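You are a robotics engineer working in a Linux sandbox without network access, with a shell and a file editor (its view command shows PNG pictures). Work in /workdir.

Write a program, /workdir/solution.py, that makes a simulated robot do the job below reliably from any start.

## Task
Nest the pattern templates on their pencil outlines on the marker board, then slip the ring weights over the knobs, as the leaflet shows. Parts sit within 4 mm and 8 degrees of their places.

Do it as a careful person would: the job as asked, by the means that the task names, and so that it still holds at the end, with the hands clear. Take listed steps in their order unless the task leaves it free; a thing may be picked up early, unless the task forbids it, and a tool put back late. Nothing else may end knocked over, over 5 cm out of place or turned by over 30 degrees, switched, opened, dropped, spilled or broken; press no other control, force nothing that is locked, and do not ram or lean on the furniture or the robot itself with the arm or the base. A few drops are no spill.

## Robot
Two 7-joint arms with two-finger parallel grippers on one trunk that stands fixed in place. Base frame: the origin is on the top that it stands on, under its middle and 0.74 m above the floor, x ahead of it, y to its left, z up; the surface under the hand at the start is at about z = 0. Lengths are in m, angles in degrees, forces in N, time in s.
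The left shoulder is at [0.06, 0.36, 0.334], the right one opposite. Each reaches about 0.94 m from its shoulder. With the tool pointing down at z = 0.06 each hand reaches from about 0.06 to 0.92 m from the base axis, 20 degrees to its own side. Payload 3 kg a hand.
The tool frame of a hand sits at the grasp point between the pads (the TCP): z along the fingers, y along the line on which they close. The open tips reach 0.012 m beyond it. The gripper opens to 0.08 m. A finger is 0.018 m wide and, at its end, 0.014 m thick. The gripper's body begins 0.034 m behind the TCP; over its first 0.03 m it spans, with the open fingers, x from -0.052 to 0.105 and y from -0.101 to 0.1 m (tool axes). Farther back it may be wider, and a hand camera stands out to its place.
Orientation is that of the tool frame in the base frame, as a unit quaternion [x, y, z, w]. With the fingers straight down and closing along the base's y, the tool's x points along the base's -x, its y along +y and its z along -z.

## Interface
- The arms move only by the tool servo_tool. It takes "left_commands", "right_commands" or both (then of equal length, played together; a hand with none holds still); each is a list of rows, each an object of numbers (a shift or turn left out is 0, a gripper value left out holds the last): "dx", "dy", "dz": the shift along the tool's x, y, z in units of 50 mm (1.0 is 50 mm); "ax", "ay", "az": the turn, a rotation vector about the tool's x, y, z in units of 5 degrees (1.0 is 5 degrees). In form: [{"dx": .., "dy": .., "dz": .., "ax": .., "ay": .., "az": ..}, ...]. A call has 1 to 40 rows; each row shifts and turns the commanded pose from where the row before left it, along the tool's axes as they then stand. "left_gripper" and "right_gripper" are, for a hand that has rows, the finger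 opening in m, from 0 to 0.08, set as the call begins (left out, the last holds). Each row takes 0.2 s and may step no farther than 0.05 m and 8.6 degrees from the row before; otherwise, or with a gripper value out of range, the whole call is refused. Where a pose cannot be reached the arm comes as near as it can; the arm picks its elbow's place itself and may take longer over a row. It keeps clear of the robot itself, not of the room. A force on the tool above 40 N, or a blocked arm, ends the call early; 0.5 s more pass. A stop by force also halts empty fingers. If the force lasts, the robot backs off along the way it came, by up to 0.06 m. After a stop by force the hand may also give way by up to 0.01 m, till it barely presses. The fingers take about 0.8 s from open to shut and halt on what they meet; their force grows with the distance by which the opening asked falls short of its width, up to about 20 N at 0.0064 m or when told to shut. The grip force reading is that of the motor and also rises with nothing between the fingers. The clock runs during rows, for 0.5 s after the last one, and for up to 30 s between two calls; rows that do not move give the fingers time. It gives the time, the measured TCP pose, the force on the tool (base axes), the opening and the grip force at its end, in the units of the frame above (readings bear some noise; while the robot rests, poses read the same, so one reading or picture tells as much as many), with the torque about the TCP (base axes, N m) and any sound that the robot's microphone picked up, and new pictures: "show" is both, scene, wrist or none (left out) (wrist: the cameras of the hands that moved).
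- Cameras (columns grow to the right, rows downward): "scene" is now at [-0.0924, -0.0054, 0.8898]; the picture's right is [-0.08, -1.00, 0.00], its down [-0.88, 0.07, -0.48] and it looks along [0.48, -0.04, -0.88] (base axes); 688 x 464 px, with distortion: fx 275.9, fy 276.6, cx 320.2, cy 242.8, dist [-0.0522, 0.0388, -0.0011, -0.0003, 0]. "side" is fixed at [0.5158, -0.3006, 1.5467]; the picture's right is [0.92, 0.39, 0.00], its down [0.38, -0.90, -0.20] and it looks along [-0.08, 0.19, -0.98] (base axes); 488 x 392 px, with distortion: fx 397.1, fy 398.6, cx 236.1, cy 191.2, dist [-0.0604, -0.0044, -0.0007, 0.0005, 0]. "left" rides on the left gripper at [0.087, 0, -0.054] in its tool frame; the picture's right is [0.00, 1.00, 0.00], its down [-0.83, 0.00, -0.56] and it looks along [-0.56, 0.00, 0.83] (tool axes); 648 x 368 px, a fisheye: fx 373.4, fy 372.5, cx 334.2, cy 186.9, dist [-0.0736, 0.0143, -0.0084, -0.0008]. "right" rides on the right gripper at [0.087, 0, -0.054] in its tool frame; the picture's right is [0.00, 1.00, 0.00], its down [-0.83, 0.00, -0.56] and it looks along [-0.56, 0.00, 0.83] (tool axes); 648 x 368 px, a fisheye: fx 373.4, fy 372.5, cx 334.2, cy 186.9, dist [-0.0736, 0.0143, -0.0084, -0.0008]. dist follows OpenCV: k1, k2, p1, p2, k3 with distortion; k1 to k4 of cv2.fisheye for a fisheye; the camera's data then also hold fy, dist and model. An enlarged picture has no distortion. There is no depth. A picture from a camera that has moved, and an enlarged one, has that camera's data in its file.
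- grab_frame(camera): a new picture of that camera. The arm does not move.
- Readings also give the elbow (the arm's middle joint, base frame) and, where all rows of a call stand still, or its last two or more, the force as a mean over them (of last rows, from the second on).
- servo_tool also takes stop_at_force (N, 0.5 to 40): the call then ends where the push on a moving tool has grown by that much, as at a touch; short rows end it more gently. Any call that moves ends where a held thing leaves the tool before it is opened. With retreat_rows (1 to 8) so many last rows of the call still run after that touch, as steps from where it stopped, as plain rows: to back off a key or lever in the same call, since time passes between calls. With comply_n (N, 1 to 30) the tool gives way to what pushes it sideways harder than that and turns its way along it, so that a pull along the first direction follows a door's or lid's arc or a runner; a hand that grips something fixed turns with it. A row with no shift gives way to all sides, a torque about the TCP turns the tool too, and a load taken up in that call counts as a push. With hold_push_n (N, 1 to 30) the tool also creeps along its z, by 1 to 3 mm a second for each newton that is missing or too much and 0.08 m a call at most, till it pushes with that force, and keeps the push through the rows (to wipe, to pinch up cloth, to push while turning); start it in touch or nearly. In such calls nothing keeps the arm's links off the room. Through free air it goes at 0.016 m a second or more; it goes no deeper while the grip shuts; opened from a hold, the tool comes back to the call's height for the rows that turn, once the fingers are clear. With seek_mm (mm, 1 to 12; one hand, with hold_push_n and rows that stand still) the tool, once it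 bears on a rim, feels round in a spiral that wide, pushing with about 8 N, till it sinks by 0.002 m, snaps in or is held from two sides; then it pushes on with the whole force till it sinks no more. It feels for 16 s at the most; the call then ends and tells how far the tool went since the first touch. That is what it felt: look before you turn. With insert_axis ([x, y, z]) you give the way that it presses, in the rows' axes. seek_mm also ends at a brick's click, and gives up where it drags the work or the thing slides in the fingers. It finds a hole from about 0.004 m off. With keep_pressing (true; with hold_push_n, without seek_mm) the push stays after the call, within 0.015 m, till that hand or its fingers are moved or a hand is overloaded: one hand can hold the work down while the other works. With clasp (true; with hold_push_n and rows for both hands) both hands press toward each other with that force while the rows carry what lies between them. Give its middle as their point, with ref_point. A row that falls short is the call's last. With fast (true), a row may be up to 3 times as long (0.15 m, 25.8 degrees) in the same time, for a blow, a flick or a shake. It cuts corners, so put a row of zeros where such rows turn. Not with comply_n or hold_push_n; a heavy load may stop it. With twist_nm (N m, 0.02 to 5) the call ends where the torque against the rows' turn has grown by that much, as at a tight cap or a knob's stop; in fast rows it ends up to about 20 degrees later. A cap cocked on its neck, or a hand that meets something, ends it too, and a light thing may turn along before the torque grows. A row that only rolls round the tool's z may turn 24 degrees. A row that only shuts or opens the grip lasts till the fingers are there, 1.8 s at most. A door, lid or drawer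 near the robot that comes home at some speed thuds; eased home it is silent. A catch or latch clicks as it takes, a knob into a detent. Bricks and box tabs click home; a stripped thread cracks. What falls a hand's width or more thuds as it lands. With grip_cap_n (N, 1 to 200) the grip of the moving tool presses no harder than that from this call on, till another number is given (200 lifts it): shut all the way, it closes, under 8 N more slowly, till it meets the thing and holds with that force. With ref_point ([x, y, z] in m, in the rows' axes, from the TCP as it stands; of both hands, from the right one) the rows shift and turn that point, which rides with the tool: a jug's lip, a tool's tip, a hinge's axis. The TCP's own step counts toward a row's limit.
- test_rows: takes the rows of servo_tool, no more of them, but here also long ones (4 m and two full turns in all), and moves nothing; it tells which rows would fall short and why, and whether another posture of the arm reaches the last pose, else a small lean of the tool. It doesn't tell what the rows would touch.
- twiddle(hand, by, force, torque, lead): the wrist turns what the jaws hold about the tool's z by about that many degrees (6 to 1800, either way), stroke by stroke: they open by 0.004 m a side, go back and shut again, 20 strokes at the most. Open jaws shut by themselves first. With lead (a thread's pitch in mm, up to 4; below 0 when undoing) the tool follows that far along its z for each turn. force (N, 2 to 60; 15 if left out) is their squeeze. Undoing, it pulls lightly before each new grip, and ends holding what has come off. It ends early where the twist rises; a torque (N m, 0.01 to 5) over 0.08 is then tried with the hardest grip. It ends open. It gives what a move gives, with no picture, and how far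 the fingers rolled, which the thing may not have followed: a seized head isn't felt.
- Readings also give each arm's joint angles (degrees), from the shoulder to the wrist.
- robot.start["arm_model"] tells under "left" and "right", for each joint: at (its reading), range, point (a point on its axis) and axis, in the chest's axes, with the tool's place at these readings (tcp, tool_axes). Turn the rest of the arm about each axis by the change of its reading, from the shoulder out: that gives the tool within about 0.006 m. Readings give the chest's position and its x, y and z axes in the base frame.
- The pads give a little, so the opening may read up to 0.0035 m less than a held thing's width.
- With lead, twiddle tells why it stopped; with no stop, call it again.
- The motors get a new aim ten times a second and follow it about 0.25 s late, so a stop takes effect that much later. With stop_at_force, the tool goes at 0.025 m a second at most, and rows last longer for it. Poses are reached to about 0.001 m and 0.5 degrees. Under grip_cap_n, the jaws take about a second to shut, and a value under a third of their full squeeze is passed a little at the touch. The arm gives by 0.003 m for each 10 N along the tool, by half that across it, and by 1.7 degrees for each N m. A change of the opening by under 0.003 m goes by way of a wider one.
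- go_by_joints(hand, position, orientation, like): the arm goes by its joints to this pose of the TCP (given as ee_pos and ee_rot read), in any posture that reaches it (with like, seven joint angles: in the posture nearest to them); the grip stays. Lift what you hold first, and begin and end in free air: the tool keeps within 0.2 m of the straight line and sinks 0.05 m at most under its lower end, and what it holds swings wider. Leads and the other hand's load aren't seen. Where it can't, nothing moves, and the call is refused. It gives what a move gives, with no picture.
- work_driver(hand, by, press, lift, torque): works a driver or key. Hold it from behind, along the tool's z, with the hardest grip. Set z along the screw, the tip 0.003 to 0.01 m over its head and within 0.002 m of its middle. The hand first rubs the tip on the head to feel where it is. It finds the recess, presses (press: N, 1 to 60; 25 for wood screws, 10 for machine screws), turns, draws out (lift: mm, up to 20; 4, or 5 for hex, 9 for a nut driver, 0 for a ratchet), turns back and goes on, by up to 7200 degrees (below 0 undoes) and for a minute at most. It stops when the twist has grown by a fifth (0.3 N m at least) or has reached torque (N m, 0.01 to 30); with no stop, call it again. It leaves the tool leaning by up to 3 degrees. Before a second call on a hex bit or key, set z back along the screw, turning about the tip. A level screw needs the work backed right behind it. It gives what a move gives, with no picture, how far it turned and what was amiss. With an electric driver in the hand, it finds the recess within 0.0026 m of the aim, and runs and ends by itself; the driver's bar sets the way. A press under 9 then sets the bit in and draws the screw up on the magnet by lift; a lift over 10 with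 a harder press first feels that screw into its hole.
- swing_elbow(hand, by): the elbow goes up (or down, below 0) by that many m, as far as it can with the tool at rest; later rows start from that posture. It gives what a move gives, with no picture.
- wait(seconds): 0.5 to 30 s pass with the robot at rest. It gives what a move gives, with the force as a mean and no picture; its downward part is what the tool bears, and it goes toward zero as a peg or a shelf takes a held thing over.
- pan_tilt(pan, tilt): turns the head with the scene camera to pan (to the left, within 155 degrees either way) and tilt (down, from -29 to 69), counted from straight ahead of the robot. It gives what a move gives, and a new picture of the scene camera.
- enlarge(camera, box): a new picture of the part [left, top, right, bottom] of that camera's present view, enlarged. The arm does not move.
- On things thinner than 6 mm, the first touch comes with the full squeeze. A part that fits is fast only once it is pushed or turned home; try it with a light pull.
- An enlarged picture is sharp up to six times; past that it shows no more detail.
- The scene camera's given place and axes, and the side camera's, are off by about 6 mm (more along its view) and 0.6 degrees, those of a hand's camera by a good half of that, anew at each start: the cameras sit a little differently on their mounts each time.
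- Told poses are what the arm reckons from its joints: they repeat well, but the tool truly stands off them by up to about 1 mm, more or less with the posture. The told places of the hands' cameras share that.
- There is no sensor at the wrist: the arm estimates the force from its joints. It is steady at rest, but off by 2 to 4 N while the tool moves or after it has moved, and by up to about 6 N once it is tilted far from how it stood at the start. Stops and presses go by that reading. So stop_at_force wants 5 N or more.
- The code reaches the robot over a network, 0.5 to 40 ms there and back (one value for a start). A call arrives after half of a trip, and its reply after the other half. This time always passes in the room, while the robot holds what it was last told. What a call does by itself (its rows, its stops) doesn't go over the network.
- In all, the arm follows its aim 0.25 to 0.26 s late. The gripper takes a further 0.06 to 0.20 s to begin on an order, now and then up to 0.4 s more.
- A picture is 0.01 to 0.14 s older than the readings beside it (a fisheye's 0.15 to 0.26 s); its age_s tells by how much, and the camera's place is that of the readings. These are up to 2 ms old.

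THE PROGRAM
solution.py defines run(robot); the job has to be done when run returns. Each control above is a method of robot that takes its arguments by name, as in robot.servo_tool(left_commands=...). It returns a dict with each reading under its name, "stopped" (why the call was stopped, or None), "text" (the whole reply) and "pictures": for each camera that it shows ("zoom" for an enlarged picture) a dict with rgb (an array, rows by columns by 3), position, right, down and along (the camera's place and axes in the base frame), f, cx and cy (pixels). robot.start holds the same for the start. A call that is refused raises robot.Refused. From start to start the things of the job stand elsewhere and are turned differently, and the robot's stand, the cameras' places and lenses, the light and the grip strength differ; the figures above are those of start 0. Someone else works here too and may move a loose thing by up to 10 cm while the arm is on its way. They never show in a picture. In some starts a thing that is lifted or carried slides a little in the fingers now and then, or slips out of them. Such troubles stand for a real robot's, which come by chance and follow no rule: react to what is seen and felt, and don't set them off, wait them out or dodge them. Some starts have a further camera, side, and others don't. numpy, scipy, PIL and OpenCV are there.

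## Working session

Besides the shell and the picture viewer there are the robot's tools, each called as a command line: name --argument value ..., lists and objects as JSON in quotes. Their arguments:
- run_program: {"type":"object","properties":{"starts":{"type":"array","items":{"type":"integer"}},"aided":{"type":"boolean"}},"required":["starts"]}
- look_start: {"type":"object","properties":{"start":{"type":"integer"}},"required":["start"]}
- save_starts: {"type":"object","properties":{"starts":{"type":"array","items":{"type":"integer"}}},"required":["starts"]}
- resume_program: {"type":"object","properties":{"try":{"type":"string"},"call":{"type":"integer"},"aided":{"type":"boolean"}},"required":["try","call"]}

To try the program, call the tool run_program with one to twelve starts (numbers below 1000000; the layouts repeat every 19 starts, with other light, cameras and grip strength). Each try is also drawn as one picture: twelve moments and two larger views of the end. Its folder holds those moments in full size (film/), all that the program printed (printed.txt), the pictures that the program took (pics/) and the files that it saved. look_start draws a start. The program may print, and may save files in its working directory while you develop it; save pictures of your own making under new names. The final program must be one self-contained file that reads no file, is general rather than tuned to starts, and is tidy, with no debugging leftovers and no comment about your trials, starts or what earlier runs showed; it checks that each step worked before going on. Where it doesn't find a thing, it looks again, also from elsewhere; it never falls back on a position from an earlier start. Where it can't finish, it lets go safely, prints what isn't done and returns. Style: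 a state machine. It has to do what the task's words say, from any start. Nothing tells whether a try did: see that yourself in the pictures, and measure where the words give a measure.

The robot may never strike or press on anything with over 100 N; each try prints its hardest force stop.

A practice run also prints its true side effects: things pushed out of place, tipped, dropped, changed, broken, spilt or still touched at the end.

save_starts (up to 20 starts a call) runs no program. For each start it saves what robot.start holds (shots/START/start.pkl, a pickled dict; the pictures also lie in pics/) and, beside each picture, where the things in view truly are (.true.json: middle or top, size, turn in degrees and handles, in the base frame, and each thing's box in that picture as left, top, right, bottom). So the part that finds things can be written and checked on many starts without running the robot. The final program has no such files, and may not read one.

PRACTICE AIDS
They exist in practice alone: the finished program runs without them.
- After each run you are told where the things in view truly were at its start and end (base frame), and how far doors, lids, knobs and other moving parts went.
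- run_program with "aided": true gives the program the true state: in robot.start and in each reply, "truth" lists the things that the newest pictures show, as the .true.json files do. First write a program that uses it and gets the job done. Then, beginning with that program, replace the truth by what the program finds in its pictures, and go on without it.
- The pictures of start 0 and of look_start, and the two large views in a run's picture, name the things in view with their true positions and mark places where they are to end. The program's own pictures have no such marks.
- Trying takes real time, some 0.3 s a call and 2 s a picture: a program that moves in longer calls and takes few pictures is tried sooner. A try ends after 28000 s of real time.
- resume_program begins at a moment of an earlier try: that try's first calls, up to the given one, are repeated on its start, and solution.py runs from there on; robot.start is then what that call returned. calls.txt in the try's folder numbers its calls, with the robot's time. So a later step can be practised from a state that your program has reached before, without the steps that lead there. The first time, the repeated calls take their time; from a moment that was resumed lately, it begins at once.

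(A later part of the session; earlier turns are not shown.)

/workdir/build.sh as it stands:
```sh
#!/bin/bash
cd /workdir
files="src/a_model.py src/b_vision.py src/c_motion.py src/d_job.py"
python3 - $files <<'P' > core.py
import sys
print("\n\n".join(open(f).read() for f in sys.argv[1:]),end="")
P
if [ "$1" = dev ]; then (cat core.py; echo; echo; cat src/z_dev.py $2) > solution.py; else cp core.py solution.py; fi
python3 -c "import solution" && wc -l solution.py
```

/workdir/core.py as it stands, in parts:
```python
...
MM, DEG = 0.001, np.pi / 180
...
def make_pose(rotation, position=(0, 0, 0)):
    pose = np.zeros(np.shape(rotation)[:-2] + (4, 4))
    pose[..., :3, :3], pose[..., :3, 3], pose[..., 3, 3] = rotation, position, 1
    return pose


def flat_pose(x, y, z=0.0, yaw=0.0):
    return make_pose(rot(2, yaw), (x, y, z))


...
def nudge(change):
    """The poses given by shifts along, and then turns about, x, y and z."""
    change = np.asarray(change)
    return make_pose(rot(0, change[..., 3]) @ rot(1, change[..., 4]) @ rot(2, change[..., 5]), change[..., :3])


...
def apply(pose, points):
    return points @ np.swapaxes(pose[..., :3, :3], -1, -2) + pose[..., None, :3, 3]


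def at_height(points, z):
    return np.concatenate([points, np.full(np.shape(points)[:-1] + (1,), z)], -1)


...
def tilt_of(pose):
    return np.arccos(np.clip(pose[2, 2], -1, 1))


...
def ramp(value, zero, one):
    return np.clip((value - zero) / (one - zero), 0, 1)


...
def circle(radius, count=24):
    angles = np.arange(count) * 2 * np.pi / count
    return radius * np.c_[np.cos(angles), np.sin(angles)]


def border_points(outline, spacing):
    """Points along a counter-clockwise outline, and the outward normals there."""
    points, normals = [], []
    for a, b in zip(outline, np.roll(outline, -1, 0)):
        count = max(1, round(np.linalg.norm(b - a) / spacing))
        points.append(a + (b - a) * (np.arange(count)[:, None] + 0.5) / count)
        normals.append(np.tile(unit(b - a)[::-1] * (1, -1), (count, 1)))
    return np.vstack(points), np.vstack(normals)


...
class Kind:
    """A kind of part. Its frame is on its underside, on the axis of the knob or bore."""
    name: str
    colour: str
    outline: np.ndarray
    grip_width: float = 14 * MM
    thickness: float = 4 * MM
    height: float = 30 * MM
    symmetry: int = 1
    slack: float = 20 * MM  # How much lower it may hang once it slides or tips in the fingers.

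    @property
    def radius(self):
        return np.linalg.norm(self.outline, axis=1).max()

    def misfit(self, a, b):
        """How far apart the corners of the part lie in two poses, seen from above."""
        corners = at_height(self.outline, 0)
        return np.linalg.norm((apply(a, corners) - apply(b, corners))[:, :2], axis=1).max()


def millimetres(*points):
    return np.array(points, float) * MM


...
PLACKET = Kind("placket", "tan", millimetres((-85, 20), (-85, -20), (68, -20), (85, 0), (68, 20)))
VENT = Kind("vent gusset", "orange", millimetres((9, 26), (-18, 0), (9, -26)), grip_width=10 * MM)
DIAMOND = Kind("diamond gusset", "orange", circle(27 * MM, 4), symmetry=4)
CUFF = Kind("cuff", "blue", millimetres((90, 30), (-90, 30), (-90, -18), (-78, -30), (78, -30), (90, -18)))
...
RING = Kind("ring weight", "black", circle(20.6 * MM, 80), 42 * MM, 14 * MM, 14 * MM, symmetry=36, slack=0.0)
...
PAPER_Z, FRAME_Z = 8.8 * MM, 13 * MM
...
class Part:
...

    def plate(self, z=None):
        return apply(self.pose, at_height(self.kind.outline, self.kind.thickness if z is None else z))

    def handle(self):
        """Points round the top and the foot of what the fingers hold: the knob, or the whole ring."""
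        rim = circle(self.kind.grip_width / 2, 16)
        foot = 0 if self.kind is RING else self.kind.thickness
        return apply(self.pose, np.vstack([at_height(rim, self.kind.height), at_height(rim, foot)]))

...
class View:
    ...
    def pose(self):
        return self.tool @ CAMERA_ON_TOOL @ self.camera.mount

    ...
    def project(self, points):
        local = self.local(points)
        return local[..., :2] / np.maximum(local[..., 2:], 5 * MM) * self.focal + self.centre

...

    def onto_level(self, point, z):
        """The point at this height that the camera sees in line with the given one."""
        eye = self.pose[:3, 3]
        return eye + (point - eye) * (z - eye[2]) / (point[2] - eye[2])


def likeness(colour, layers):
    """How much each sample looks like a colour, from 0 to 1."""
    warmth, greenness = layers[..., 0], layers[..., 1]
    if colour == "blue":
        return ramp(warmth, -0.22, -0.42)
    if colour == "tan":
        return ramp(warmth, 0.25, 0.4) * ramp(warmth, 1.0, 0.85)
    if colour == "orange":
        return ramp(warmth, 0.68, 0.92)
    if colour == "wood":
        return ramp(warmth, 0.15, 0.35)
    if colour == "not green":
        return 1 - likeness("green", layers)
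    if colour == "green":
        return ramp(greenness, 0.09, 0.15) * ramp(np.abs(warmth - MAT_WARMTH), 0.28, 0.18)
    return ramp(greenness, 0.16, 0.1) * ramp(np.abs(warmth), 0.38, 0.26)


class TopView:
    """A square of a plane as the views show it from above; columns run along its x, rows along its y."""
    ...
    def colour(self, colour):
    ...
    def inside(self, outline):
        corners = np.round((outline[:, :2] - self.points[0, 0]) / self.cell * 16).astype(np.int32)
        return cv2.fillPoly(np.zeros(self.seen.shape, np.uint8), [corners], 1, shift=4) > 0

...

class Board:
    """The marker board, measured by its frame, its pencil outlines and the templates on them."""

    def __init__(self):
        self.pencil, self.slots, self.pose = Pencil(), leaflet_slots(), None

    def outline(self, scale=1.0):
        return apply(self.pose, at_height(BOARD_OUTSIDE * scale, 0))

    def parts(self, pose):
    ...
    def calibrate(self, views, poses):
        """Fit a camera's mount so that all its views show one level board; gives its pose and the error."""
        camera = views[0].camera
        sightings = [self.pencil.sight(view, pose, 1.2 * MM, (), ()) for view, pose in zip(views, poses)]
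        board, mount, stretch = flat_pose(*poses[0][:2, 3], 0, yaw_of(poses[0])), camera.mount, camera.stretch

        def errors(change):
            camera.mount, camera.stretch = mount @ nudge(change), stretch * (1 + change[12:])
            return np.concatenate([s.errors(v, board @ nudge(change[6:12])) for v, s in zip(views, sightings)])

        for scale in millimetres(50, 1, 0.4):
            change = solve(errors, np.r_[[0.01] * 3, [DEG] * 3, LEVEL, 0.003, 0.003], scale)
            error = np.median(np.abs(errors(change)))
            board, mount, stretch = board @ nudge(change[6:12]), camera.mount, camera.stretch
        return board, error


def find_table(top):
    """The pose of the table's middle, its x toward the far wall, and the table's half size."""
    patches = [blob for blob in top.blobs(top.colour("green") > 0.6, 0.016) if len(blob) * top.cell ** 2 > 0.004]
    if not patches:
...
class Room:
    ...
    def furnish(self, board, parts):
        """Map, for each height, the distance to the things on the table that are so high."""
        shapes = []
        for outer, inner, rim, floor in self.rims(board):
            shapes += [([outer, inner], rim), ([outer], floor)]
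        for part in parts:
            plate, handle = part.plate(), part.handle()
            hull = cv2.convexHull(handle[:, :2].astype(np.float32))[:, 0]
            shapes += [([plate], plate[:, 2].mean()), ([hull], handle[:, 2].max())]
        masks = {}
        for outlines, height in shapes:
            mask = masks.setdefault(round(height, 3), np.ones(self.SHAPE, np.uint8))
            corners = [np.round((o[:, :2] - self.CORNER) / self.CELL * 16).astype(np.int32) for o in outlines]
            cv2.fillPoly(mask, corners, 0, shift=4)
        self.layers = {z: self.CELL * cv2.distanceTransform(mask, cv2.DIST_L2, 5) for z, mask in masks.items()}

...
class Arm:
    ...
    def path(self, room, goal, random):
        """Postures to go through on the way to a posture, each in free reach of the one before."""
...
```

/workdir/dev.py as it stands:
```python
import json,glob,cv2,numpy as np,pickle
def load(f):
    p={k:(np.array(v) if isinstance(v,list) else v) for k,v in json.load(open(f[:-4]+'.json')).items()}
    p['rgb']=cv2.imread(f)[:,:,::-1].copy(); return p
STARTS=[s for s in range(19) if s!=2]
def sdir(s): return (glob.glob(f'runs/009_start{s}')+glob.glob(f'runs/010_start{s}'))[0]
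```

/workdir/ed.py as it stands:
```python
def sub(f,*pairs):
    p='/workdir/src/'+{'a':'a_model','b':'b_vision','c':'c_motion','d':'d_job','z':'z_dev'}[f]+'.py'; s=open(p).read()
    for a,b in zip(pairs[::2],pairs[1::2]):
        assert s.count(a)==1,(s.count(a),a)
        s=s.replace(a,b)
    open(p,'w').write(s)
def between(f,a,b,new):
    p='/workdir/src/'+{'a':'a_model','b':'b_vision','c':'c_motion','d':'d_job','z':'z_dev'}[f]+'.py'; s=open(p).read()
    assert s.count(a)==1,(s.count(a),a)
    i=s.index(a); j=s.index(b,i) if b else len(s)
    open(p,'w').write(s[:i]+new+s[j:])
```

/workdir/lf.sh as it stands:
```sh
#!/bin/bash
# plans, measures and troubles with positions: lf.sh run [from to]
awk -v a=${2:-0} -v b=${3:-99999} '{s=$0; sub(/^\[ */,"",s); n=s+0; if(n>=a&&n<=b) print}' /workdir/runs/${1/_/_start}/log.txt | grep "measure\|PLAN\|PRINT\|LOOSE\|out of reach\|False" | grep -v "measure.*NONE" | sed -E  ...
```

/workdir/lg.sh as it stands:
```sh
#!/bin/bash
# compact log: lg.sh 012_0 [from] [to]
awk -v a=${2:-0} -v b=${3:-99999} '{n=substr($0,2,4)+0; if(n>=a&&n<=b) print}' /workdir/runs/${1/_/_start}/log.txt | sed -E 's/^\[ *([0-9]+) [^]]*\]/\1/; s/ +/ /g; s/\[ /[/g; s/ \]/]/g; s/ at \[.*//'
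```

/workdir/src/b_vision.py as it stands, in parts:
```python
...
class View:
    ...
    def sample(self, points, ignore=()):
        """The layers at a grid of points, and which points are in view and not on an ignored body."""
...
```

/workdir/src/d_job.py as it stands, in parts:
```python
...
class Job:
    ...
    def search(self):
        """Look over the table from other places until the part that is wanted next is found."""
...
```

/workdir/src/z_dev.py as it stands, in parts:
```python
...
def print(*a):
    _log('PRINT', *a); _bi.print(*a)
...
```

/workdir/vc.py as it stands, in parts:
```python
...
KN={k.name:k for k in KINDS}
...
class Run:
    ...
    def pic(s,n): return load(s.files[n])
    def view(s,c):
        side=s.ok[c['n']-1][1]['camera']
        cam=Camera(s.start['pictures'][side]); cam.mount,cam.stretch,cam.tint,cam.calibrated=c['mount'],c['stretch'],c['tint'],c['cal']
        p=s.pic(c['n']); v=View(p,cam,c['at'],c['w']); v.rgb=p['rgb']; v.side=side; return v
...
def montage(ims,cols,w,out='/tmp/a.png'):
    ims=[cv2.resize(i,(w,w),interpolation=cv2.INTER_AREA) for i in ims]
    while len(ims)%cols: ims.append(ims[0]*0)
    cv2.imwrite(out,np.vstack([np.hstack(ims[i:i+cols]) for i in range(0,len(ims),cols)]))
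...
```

```bash
cd /workdir; cp core.py keep/core_027.py; ./lf.sh 027_20017 86 330; ./lg.sh 027_20017 | grep "recognise.*orange" | tail -12 | cut -c1-150; ls runs/027_start20017 runs/027_start20017/film
```

```text
89 measure v89 pocket flap [1.0, 0.4] face 1.0 c 1.0 at [268.1 165.5 6.] [-0. 0. 91.2]
105 PLAN pocket flap left cost 1.1 lean 12 from [354.9 166.7 6.] to [259.7 -158.0] slot [42. 7. -8. 156. -0. 29. -5.]
112 measure v112 pocket flap [1.0, 0.4] face 1.0 c 1.0 at [354.7 167.1 6.] [-0. -0. -88.9]
132 PLAN vent gusset left cost 2.2 lean 22 from [285.2 -291.9 6.] to [290.3 37.7] slot [51. 42. 18. 108. -30. 11. -169.]
136 measure v136 vent gusset [0.92, 0.0] face 1.0 c 0.9 at [284.1 -290.7 6.] [-0. 0. -59.8]
152 PLAN vent gusset right cost 3.8 lean 12 from [207.6 -633.5 0.] to [571.8 -546.4] SPARE [-57. 2. -4. 165. 23. 23. 25.]
158 measure v158 vent gusset [0.92, 0.0] face 1.0 c 0.9 at [206.4 -632.7 0.] [-0. 0. 120.8]
166 PLAN vent gusset right cost 1.5 lean 22 from [571.8 -546.4 0.] to [287.5 -216.8] slot [-22. 32. -1. 112. 12. 57. 19.]
170 measure v170 vent gusset [0.95, 0.4] face 1.0 c 0.9 at [571.4 -548.3 0.] [0. 0. -150.3]
188 PLAN diamond gusset right cost 1.0 lean 12 from [387.4 -352.2 6.] to [290.4 -89.4] slot [19. 4. -17. 161. -0. 27. -6.]
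192 PRINT APPROACH: the diamond gusset is not where it was
216 measure v216 diamond gusset [1.0] face 1.0 c 1.0 at [328.9 -427.8 6.] [-0. -0. 79.6]
216 LOOSE 12 ['cuff', 'diam', 'plac', 'pock', 'pock', 'ring', 'ring', 'ring', 'ring', 'ring', 'slee', 'zip ']
220 PLAN diamond gusset right cost 1.8 lean 32 from [328.9 -427.8 6.] to [289.8 -89.6] slot [-6. 6. -11. 156. 11. 49. 4.]
224 measure v224 diamond gusset [1.0] face 1.0 c 1.0 at [328.4 -427.4 6.] [0. -0. 79.6]
229 go_by_joints stopped (right hand): the held thing left the tool
229 PRINT CARRY: the right arm  (stopped (right hand): the held thing left the tool
252 measure v252 vent gusset [0.35, 0.4] face 1.0 c 0.6 at [355.4 -245.5 2.1] [-53.8 -7.2 -61.8]
252 LOOSE 11 ['cuff', 'plac', 'pock', 'pock', 'ring', 'ring', 'ring', 'ring', 'ring', 'slee', 'zip ']
316 measure v316 ring weight [1.0] face 1.0 c 1.0 at [599.9 140.4 -0.] [0. 0. 0.]
418 recognise v418 orange [261. 322.5] 0.29 ('vent gusset', '[270. 324.5 3.] [0. 0. 30.]')
429 recognise v429 orange [366. -242.5] 0.73 ('vent gusset', '[365. -242.5 3.] [0. 0. 72.]')
450 recognise v450 orange [281. 55.] 0.26 ('vent gusset', '[279. 45. 3.] [0. 0. -138.]')
474 recognise v474 orange [366.5 -245.] 0.74 ('vent gusset', '[365.5 -246. 3.] [0. 0. 72.]')
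494 recognise v494 orange [371.5 -257.5] 0.58 ('vent gusset', '[366.5 -259.5 3.] [0. 0. 66.]')
501 recognise v501 orange [369. -260.] 0.31 ('vent gusset', '[372. -270. 3.] [0. 0. -18.]')
510 recognise v510 orange [369. -257.5] 0.52 ('vent gusset', '[365. -258.5 3.] [0. 0. 66.]')
532 recognise v532 orange [349. -310.] 0.68 ('diamond gusset', '[348. -318. 3.] [0. 0. 36.]')
534 recognise v534 orange [346.5 -267.5] 0.59 ('vent gusset', '[340.5 -266.5 3.] [0. 0. -144.]')
536 recognise v536 orange [376.5 -260.] 0.52 ('vent gusset', '[376.5 -274. 3.] [0. 0. 162.]')
553 recognise v553 orange [361.5 -240.] 0.69 ('vent gusset', '[366.5 -249. 3.] [0. 0. -114.]')
555 recognise v555 orange [289. 55.] 0.59 ('vent gusset', '[287. 50. 3.] [0. 0. 90.]')
runs/027_start20017:
calls.txt
film
film.png
log.txt
pics
printed.txt
rec.pkl
solution.py

runs/027_start20017/film:
00_0s.png
01_31s.png
02_73s.png
03_100s.png
04_132s.png
05_185s.png
06_237s.png
07_330s.png
08_411s.png
09_509s.png
10_701s.png
11_750s.png
```

```bash
cd /workdir && python3 - <<'E'
from vc import *
R=Run('027_20017')
montage([R.pic(n)['rgb'][:,:,::-1].copy() for n in (252,429,494,553)],2,500)
E
```

```text
(no output)
```

View /tmp/a.png

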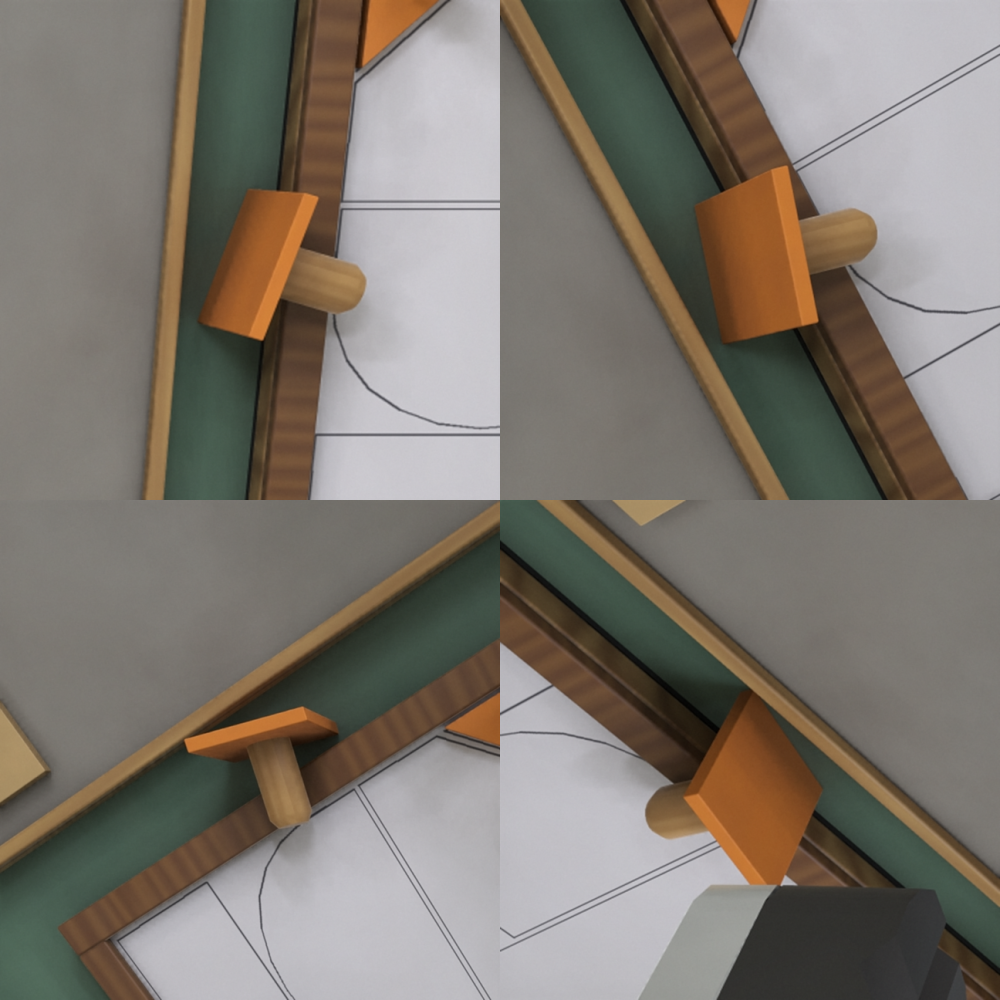

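```bash
cd /workdir && cat > tdrop.py <<'E'
import glob,re,sys,os,collections
cnt=collections.Counter(); n=0
for d in sorted(sum((glob.glob(f'runs/{a}_*') for a in sys.argv[1:]),[])):
    if not os.path.exists(d+'/log.txt'): continue
    n+=1
    L=open(d+'/log.txt').read().split('\n'); kind=None
    for i,l in enumerate(L):
        m=re.search(r'PLAN (.*?) (left|right) cost.* from \[(.*?)\]',l)
        if m: kind=m.group(1); frm=m.group(3)
        if 'PRINT' in l and ('left the tool' in l or 'not in the fingers' in l):
            st=re.search(r'PRINT (\w+)',l).group(1); cnt[kind,st]+=1
            tl=[]
            for k in L[i+1:]:
                if 'PLAN' in k: break
                m=re.search(r'measure v\d+ (.*?) \[.* at \[(.*?)\] \[(.*?)\]',k)
                if m:
                    a=list(map(float,m.group(3).split())); t=(a[0]**2+a[1]**2)**.5
                    if t>12: tl.append((m.group(1),round(t)))
            if tl: print(d[5:],l[:5],kind,st,tl)
print(n,sum(cnt.values())); print(sorted(cnt.items()))
E
python3 tdrop.py '01[5-9]' '02[0-6]'; python3 tdrop.py 027; python3 tsl2.py '02[3-7]' 2>&1 | tail -40
```

```text
020_start5 [256  pocket flap CARRY [('pocket flap', 17)]
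023_start41 [416  ring weight CARRY [('ring weight', 18)]
93 61
[(('cuff', 'CARRY'), 3), (('cuff', 'GRASP'), 2), (('cuff', 'SURVEY'), 1), (('diamond gusset', 'CARRY'), 1), (('placket', 'CARRY'), 2), (('placket', 'GRASP'), 2), (('pocket flap', 'CARRY'), 9), (('pocket flap', 'GRASP'), 5), (('ring weight', 'CARRY'), 15), (('ring weight', 'GRASP'), 14), (('ring weight', 'SURVEY'), 1), (('sleeve tab', 'CARRY'), 1), (('vent gusset', 'CARRY'), 3), (('vent gusset', 'GRASP'), 1), (('zip guard', 'CARRY'), 1)]
027_start20017 [229  diamond gusset CARRY [('vent gusset', 54), ('vent gusset', 50), ('vent gusset', 22), ('vent gusset', 50)]
12 9
[(('cuff', 'CARRY'), 1), (('diamond gusset', 'CARRY'), 1), (('pocket flap', 'CARRY'), 2), (('pocket flap', 'GRASP'), 1), (('ring weight', 'GRASP'), 3), (('vent gusset', 'GRASP'), 1)]
024_53 167 vent  [8.9, 8.9, 8.6] sup 0.65 part 0.65 [ 0. -0.  0. -0. -0.  0.] low -0
025_11017 400 ring  [41.4, 41.4, 41.4, 41.1] sup 1.00 part 1.00 [-0. -0. -0. -0.  0. -0.] low -0
025_12018 192 vent  [8.9, 8.9, 8.9] sup 0.50 part 0.50 [ 0.  0. -0.  0. -0.  0.] low -0
025_2008 167 vent  [8.6, 9.0, 9.0] sup 0.67 part 0.67 [ 0. -0.  0. -0. -0.  0.] low 0
025_3009 385 ring  [41.0, 41.0, 41.0, 41.0] sup 0.58 part 0.58 [-0.  0.  0. -0. -0.  0.] low 0
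025_4010 225 pocke [13.0, 13.0, 13.0] sup 0.18 seek 0.93 [-0. -1. -3. -3.  1.  4.] low -6
025_4010 439 ring  [41.1, 41.1, 41.1, 40.3] sup 1.00 part 1.00 [ 0.  0. -0. -0.  0. -0.] low -0
025_5011 232 vent  [8.8, 8.8, 8.8] sup 0.50 part 0.50 [-0. -0.  0. -0.  0.  0.] low 0
025_7013 99 pocke [13.0, 12.7, 12.7] sup 0.93 part 0.93 [ 0. -0. -0.  0. -0.  0.] low -0
025_7013 165 vent  [9.1, 9.8, 9.1, 9.1] sup 0.68 part 0.68 [ 0.  0.  0.  0. -0. -1.] low 0
025_9015 167 pocke [12.7, 12.7, 12.7, 13.0] sup 0.98 part 0.98 [-0. -0. -0. -0.  0. -1.] low -0
025_9015 192 vent  [9.1, 9.1, 8.8, 8.8, 8.8] sup 0.87 part 0.87 [ 0.  0. -0.  0. -0. -0.] low -0
026_20002 118 pocke [12.5, 12.5, 12.5] sup 0.08 seek 0.93 [-0. -2. -9. -7.  2.  7.] low -16
026_20002 312 vent  [8.7, 8.7, 8.7] sup 0.50 part 0.50 [-0. -0.  0. -0.  0.  0.] low 0
026_20002 537 ring  [41.4, 41.4, 41.4, 41.4, 41.0] sup 1.00 part 1.00 [ 0.  0. -0.  0. -0. -0.] low -0
026_20003 279 cuff [13.2, 12.9, 12.9, 12.9] sup 0.96 part 0.96 [ 0. -1. -0.  0. -0. -0.] low -0
026_20004 148 pocke [13.0, 13.0, 12.9] sup 0.46 seek 0.99 [-0.  0. -5. -0. -0. -3.] low -5
026_20004 271 diamo [12.8, 12.8, 12.8] sup 0.53 part 0.53 [-0. -0. -0. -0.  0.  1.] low -0
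026_20005 121 pocke [12.9, 12.9, 12.9, 12.9] sup 0.56 seek 0.91 [-0. -1. -2. -2.  0.  3.] low -4
026_20005 409 ring  [41.4, 41.4, 41.4, 41.1] sup 0.96 part 0.96 [-0.  0. -0.  0.  0.  0.] low -0
026_20007 437 ring  [40.3, 40.3, 40.3] sup 0.58 part 0.58 [ 0.  0. -0.  0.  0.  0.] low -0
026_20009 240 pocke [13.1, 12.9, 12.9, 12.9, 12.9, 12.9, 12.9, 12.9, 12.9] sup 0.95 seek 0.97 [-1. -0. -1.  1. -1. -3.] low -3
026_20009 388 ring  [41.5, 41.5, 41.1] sup 0.93 part 0.93 [-0. -0. -0.  0.  0.  0.] low -0
026_20010 161 vent  [9.1, 9.0, 9.0] sup 0.10 part 0.10 [-0.  0.  0.  0. -0.  0.] low -0
026_20011 422 plack [13.3, 12.5, 12.5] sup 0.09 seek 0.74 [  0. -11.  -5.  -5.   0.  -1.] low -6
027_20002 167 vent  [8.7, 8.7, 8.7, 8.7] sup 0.59 part 0.59 [-0. -0.  0. -0.  0.  0.] low 0
027_20002 391 ring  [40.3, 40.3, 40.3] sup 0.59 part 0.59 [-0. -0. -0. -0.  0. -0.] low -0
027_20011 194 diamo [13.1, 13.1, 13.1, 12.9] sup 0.74 part 0.74 [ 0.  0. -0.  0.  0.  5.] low -0
027_20013 236 pocke [12.6, 12.9, 12.9, 12.9, 12.9] sup 0.89 part 0.89 [-0.  0. -0.  0.  0. -0.] low -0
027_20016 440 ring  [41.1, 41.1, 41.1, 41.1, 41.1] sup 0.56 part 0.56 [ 0.  0. -0.  0. -0. -0.] low -0
027_20016 460 ring  [41.1, 41.1, 41.1, 41.1] sup 0.55 part 0.55 [-0.  0. -0.  0.  0.  0.] low -0
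027_20018 178 vent  [9.0, 9.0, 9.0, 9.0, 9.0] sup 0.56 part 0.56 [-0.  0.  0.  0.  0.  0.] low 0
027_20019 311 cuff [12.9, 12.9, 12.9, 12.9] sup 0.20 seek 0.93 [-0. -0. -4. -1. -0. -3.] low -5
027_20019 369 plack [13.2, 12.3, 12.3, 12.3] sup 0.00 seek 0.80 [  0.  -2. -11.  -3.  -0.   1.] low -12
027_20019 498 ring  [40.3, 40.3, 40.3, 40.3, 40.3, 40.0] sup 0.21 part 0.21 [ 0. -0.  0.  0.  0.  0.] low 0
027_20020 494 ring  [41.3, 41.3, 41.3, 41.3, 40.6] sup 1.00 part 1.00 [-0.  0. -0. -0. -0.  0.] low -0
027_20020 518 ring  [41.0, 40.6, 40.6, 40.6, 40.6, 40.6] sup 0.79 part 0.79 [ 0. -0. -0. -0. -0.  0.] low -0
027_20020 536 ring  [40.6, 40.6, 40.6, 40.6] sup 0.50 part 0.50 [ 0. -0. -0.  0.  0.  0.] low -0
027_20021 168 vent  [8.6, 8.6, 8.6, 8.6] sup 0.44 part 0.44 [-0. -0.  0. -0.  0.  0.] low 0
027_20022 285 pocke [12.9, 12.9, 12.9, 12.6, 12.6] sup 0.23 seek 0.92 [ -0.  -3. -11.  -8.   0.   4.] low -15
```

```bash
cd /workdir && sed -n 18,46p src/b_vision.py; sed -n 122,177p src/b_vision.py; cat > /tmp/q.py <<'E'
import sys; sys.path.insert(0,'/workdir')
from vc import *
import glob
# warmth of plates and knobs in approach views
import collections
for d in sorted(glob.glob('runs/02[67]_*'))[::2]:
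    R=Run(d); o=collections.defaultdict(list); done=set()
    for c in R.cases:
        if c['what']=='part' and c['state']=='APPROACH' and c['args'][-1]>0.9:
            k=KN[c['args'][0][0]]
            if k is RING or (k.colour in done and k.colour!='orange'): continue
            done.add(k.colour)
            v=R.view(c); p=c['args'][-2]
            b=border_points(k.outline,4*MM)[0]
            l,s=v.sample(apply(p,at_height(.85*b,k.thickness))[None]); o[k.colour].append(np.median(l[s],0)[0])
            l,s=v.sample(apply(p,at_height(circle(.003),k.height))[None]); o['knob'].append(np.median(l[0],0)[0])
    print(d[5:],{k:np.round(v,2) for k,v in o.items()})
E
python3 /tmp/q.py | sed 's/array(//g; s/, dtype=float32)//g'
```

```text
class Camera:
    """A hand camera: its lens, and how it truly sits and tints compared with what is told."""

    def __init__(self, picture):
        self.lens = picture
        self.mount = np.eye(4)
        self.stretch = np.ones(2)
        self.calibrated = False
        self.tint = None

    def box_around(self, points):
        """A box of the fisheye picture whose square enlargement holds these points of the camera's frame."""
        lens = self.lens
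        slopes = np.clip(points[:, :2] / np.maximum(points[:, 2:], 0.01), -1, (1, 0.65))
        middle = np.clip((slopes.min(0) + slopes.max(0)) / 2, (-1, -0.38), (1, 0.38))
        half = max(np.abs(slopes - middle).max(), 0.12)
        middle[0] = np.clip(middle[0], half - 1, 1 - half)
        ends = middle + [(-half, 0), (half, 0)]
        angle = np.arctan(np.linalg.norm(ends, axis=1, keepdims=True))
        bent = angle * (1 + sum(k * angle ** (2 * i + 2) for i, k in enumerate(lens["dist"])))
        columns, rows = (unit(ends) * bent * lens["f"] + (lens["cx"], lens["cy"])).T
        box = (columns[0], rows.mean() - 12, columns[1], rows.mean() + 12)
        return np.clip(box, 0, lens["rgb"].shape[1::-1] * 2).astype(int).tolist()

    def wide_box(self):
        lens = self.lens
        half = np.array([0.78, 0.34]) * lens["f"]
        return [int(v) for sign in (-1, 1) for v in (lens["cx"], lens["cy"]) + sign * half]

class TopView:
    """A square of a plane as the views show it from above; columns run along its x, rows along its y."""

    def __init__(self, views, middle, half, cell, plane=np.eye(4), ignore=()):
        steps = np.arange(-round(half / cell), round(half / cell) + 1) * cell
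        self.cell, self.plane = cell, plane
        self.points = np.stack(np.meshgrid(middle[0] + steps, middle[1] + steps), -1)
        self.samples = [view.sample(apply(plane, at_height(self.points, 0)), ignore) for view in views]
        self.seen = np.any([seen for _, seen in self.samples], 0)

    def colour(self, colour):
        maps = []
        for layers, seen in self.samples:
            like, brightness = likeness(colour, layers), np.ascontiguousarray(layers[..., 2])
            if colour == "black":
                brightness = brightness + layers[..., 1] * 2 / 3
                around = cv2.morphologyEx(brightness, cv2.MORPH_CLOSE, np.ones((round(0.07 / self.cell),) * 2))
                like = like * ramp(around - brightness, 0.3, 0.45)
            elif colour == "white":
                mat = np.median(brightness[seen & (likeness("green", layers) > 0.9)])
                like = like * ramp(brightness - mat, 0.25, 0.5)
            maps.append(like * seen)
        return np.max(maps, 0).astype(np.float32)

    def inside(self, outline):
        corners = np.round((outline[:, :2] - self.points[0, 0]) / self.cell * 16).astype(np.int32)
        return cv2.fillPoly(np.zeros(self.seen.shape, np.uint8), [corners], 1, shift=4) > 0

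    def disc(self, diameter):
        return cv2.getStructuringElement(cv2.MORPH_ELLIPSE, (round(diameter / self.cell) | 1,) * 2)

    def blobs(self, mask, least_width):
        """The points of each patch of a mask that is at least so wide."""
        mask = cv2.morphologyEx(mask.astype(np.uint8), cv2.MORPH_OPEN, self.disc(least_width))
        count, labels = cv2.connectedComponents(mask)
        return [self.points[labels == label] for label in range(1, count)]

    def match(self, outline, yaws, bands, allowed=True):
        """The best score and pose for an outline; bands are (map, from, to) by distance outside it."""
        reach = round((np.linalg.norm(outline, axis=1).max() + max(b[2] for b in bands)) / self.cell) + 2
        best = (-np.inf, None)
        for yaw in yaws:
            corners = np.round((outline @ rot(2, yaw)[:2, :2].T / self.cell + reach) * 16).astype(np.int32)
            shape = cv2.fillPoly(np.zeros((2 * reach + 1,) * 2, np.uint8), [corners], 1, shift=4)
            outside = self.cell * (cv2.distanceTransform(1 - shape, cv2.DIST_L2, 3)
                                   - cv2.distanceTransform(shape, cv2.DIST_L2, 3) + shape)
            score = 0
            for layer, low, high in bands:
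                band = ((outside >= low) & (outside <= high)).astype(np.float32)
                score = score + cv2.filter2D(layer, -1, band / band.sum(), borderType=cv2.BORDER_CONSTANT)
            score = np.where(allowed, score, -np.inf)
            peak = np.unravel_index(np.argmax(score), score.shape)
            if score[peak] > best[0]:
                best = (float(score[peak]), self.plane @ flat_pose(*self.points[peak], 0, yaw))
        return best

026_start20001 {'tan': [0.54], 'knob': [0.66, 0.56, 0.67, 0.68, 0.66], 'orange': [1.04, 1.19, 1.25], 'blue': [-0.74]}
026_start20003 {'tan': [0.53], 'knob': [0.58, 0.67, 0.64, 0.67, 0.65], 'orange': [1.23, 1.24, 1.27], 'blue': [-0.73]}
026_start20005 {'tan': [0.53], 'knob': [0.66, 0.67, 0.69, 0.7 , 0.68, 0.65], 'orange': [1.24, 1.22, 1.21, 1.26], 'blue': [-0.72]}
026_start20007 {'tan': [0.54], 'knob': [0.69, 0.67, 0.67, 0.68, 0.66, 0.7 , 0.66], 'orange': [1.27, 1.26, 1.19, 1.28, 1.28], 'blue': [-0.73]}
026_start20009 {'tan': [0.55], 'knob': [0.68, 0.64, 0.68, 0.68, 0.67, 0.67], 'orange': [1.25, 1.27, 1.28, 1.24], 'blue': [-0.72]}
026_start20011 {'tan': [0.55], 'knob': [0.66, 0.69, 0.72, 0.72, 0.66, 0.68, 0.69], 'orange': [1.26, 1.24, 1.17, 1.33, 1.21], 'blue': [-0.72]}
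027_start20002 {'tan': [0.55], 'knob': [0.68, 0.66, 0.73, 0.69, 0.68], 'orange': [1.17, 1.38, 1.27], 'blue': [-0.72]}
027_start20013 {'tan': [0.54], 'knob': [0.68, 0.69, 0.64, 0.69, 0.67], 'orange': [1.26, 1.2 , 1.28], 'blue': [-0.73]}
027_start20015 {'tan': [0.56], 'knob': [0.68, 0.59, 0.68, 0.69, 0.67], 'orange': [1.11, 1.19, 1.27], 'blue': [-0.71]}
027_start20017 {'tan': [0.55], 'knob': [0.67, 0.65, 0.66, 0.66, 0.69], 'orange': [1.2 , 1.12, 1.21, 1.23]}
027_start20019 {'tan': [0.54], 'knob': [0.66, 0.66, 0.57, 0.71, 0.69], 'orange': [1.24, 0.99, 1.32], 'blue': [-0.7]}
027_start20021 {'tan': [0.54], 'knob': [0.66, 0.66, 0.73, 0.68, 0.67], 'orange': [1.16, 1.32, 1.26], 'blue': [-0.74]}
```

```bash
cd /workdir && cat > /tmp/e.py <<'E'
import sys; sys.path.insert(0,'/workdir')
from ed import *
sub('a','''grip_width=10 * MM)''','''grip_width=10 * MM, slack=8 * MM)''',
'''circle(27 * MM, 4), symmetry=4)''','''circle(27 * MM, 4), symmetry=4, slack=8 * MM)''',
'''def border_points(''','''def hull(points):
    return cv2.convexHull(points[:, :2].astype(np.float32))[:, 0]


def border_points(''',
'''    def plate(self, z=None):
''','''    @property
    def toppled(self):
        return tilt_of(self.pose) > 55 * DEG

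    def plate(self, z=None):
''')
sub('b','''        """The point at this height that the camera sees in line with the given one."""
        eye = self.pose[:3, 3]
        return eye + (point - eye) * (z - eye[2]) / (point[2] - eye[2])
''','''        """The points at this height that the camera sees in line with the given ones."""
        eye = self.pose[:3, 3]
        return eye + (points - eye) * (z - eye[2]) / (points[..., 2:] - eye[2])
''','def onto_level(self, point, z)','def onto_level(self, points, z)',
'''    if colour == "wood":
''','''    if colour == "deep orange":
        return ramp(warmth, 0.88, 1.02)
    if colour == "wood":
''',
'''class Board:
''','''class Silhouette:
    """What a view shows round a point in the colours of a template's plate and of its knob."""

    def __init__(self, view, kind, middle, others):
        half = kind.radius + 0.035
        self.view, self.level = view, middle[2]
        self.top = top = TopView([view], middle, half, half / 45, flat_pose(0, 0, self.level),
                                 [other.plate() for other in others if other.kind.colour == kind.colour])
        self.paint, self.wood = top.colour(kind.colour.replace("orange", "deep orange")), top.colour("tan")

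    def overlap(self, part):
        """How well a part in any pose accounts for it, from 0 to 1."""
        plate, knob = (self.top.inside(hull(self.view.onto_level(body, self.level))) & self.top.seen
                       for body in (np.vstack([part.plate(0), part.plate()]), part.handle()))
        if (self.view.pose - part.pose)[:, 3] @ part.pose[:, 2] < 0:
            knob &= ~plate
        both = plate | knob
        return (self.paint[plate & ~knob].sum() + self.wood[knob].sum()) / (both.sum() + self.paint[~both].sum() + 1)


def seek_toppled(silhouettes, kind, guesses):
    """The pose of a template, whichever way it lies, that best fits several silhouettes; and the worst of the fits."""
    random = np.random.default_rng(0)
    for scatter in millimetres(5, 4, 3, 2.5, 2, 1.5, 1, 0.7, 0.4, 0):
        fits = np.array([[silhouette.overlap(Part(kind, pose)) for silhouette in silhouettes] for pose in guesses])
        best = np.argsort(-fits.sum(1))[:15]
        changes = random.normal(0, scatter / np.repeat([1, min(kind.radius, 0.04) * 0.7], 3), (300, 6))
        guesses = np.repeat(guesses[best], 20, 0) @ nudge(changes)
    return guesses[0], fits[best[0]].min()


class Board:
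''',
'''        return board, error




def recognise''' if False else '''        return board, error
''','''        return board, error
''')
sub('c','''            hull = cv2.convexHull(handle[:, :2].astype(np.float32))[:, 0]
            shapes += [([plate], plate[:, 2].mean()), ([hull], handle[:, 2].max())]
''','''            shapes += [([plate], plate[:, 2].max() if part.toppled else plate[:, 2].mean()),
                       ([hull(handle)], handle[:, 2].max())]
''')
E
python3 /tmp/e.py && ./build.sh dev && cat > ttop.py <<'E'
from vc import *
import time
def toppled_guesses(kind,middle,random,n=2500):
    angles=random.uniform((0,60,0),(360,150,360),(n,3))*DEG
    poses=make_pose(Rotation.from_euler('ZYZ',angles).as_matrix(),at_height(random.normal(middle[:2],0.35*kind.radius,(n,2)),0))
    poses[:,2,3]=random.uniform(0,FRAME_Z,n)-apply(poses,at_height(kind.outline,0))[...,2].min(1)
    return poses
def show(v,part):
    im=v.rgb[:,:,::-1].copy()
    for o,c in((part.plate(0),(255,255,0)),(part.plate(),(0,255,0)),(part.handle()[:16],(255,0,255)),(part.handle()[16:],(255,0,255))):
        cv2.polylines(im,[np.round(v.project(o)*16).astype(np.int32)],True,c,1,cv2.LINE_AA,4)
    return im
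if __name__=='__main__':
    R=Run('027_20017'); vs={c['n']:c for c in R.cases}
    ims=[]
    for ns in ((252,429,494),(429,494,553)):
        views=[R.view(vs[n]) for n in ns]; print([v.pose[:3,3] for v in views])
        mid=np.array([.362,-.245,.02])
        for kind in (DIAMOND,VENT):
            t=time.time()
            s=[Silhouette(v,kind,mid,[]) for v in views]
            p,f=seek_toppled(s,kind,toppled_guesses(kind,mid,np.random.default_rng(1)))
            print(kind.name,p[:3,3]*1000,p[:3,2],tilt_of(p)/DEG,[round(x.overlap(Part(kind,p)),2) for x in s],time.time()-t,(p@(0,0,.015,1))[:3]*1000)
            if kind is DIAMOND: ims+=[show(v,Part(kind,p)) for v in views]
    montage(ims,3,400)
E
python3 ttop.py
```

```text
2044 solution.py
[array([ 0.32, -0.47,  0.52]), array([ 0.32, -0.45,  0.35]), array([ 0.29, -0.19,  0.33])]
diamond gusset [ 364.72 -253.53   17.  ] [0.31 0.95 0.07] 85.97997127097622 [np.float64(0.8), np.float64(0.86), np.float64(0.76)] 1.5494933128356934 [ 369.33 -239.29   18.05]
vent gusset [ 362.91 -254.15   22.33] [ 0.36  0.89 -0.28] 106.12011990680156 [np.float64(0.68), np.float64(0.68), np.float64(0.7)] 1.5500531196594238 [ 368.29 -240.79   18.16]
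[array([ 0.32, -0.45,  0.35]), array([ 0.29, -0.19,  0.33]), array([ 0.51, -0.55,  0.29])]
diamond gusset [ 363.56 -253.29   17.54] [0.3  0.95 0.08] 85.63598090795999 [np.float64(0.87), np.float64(0.74), np.float64(0.89)] 1.603461742401123 [ 368.01 -239.01   18.68]
vent gusset [ 367.19 -256.4    22.5 ] [ 0.21  0.96 -0.2 ] 101.66690203413573 [np.float64(0.7), np.float64(0.64), np.float64(0.73)] 1.582042932510376 [ 370.37 -242.06   19.47]
```

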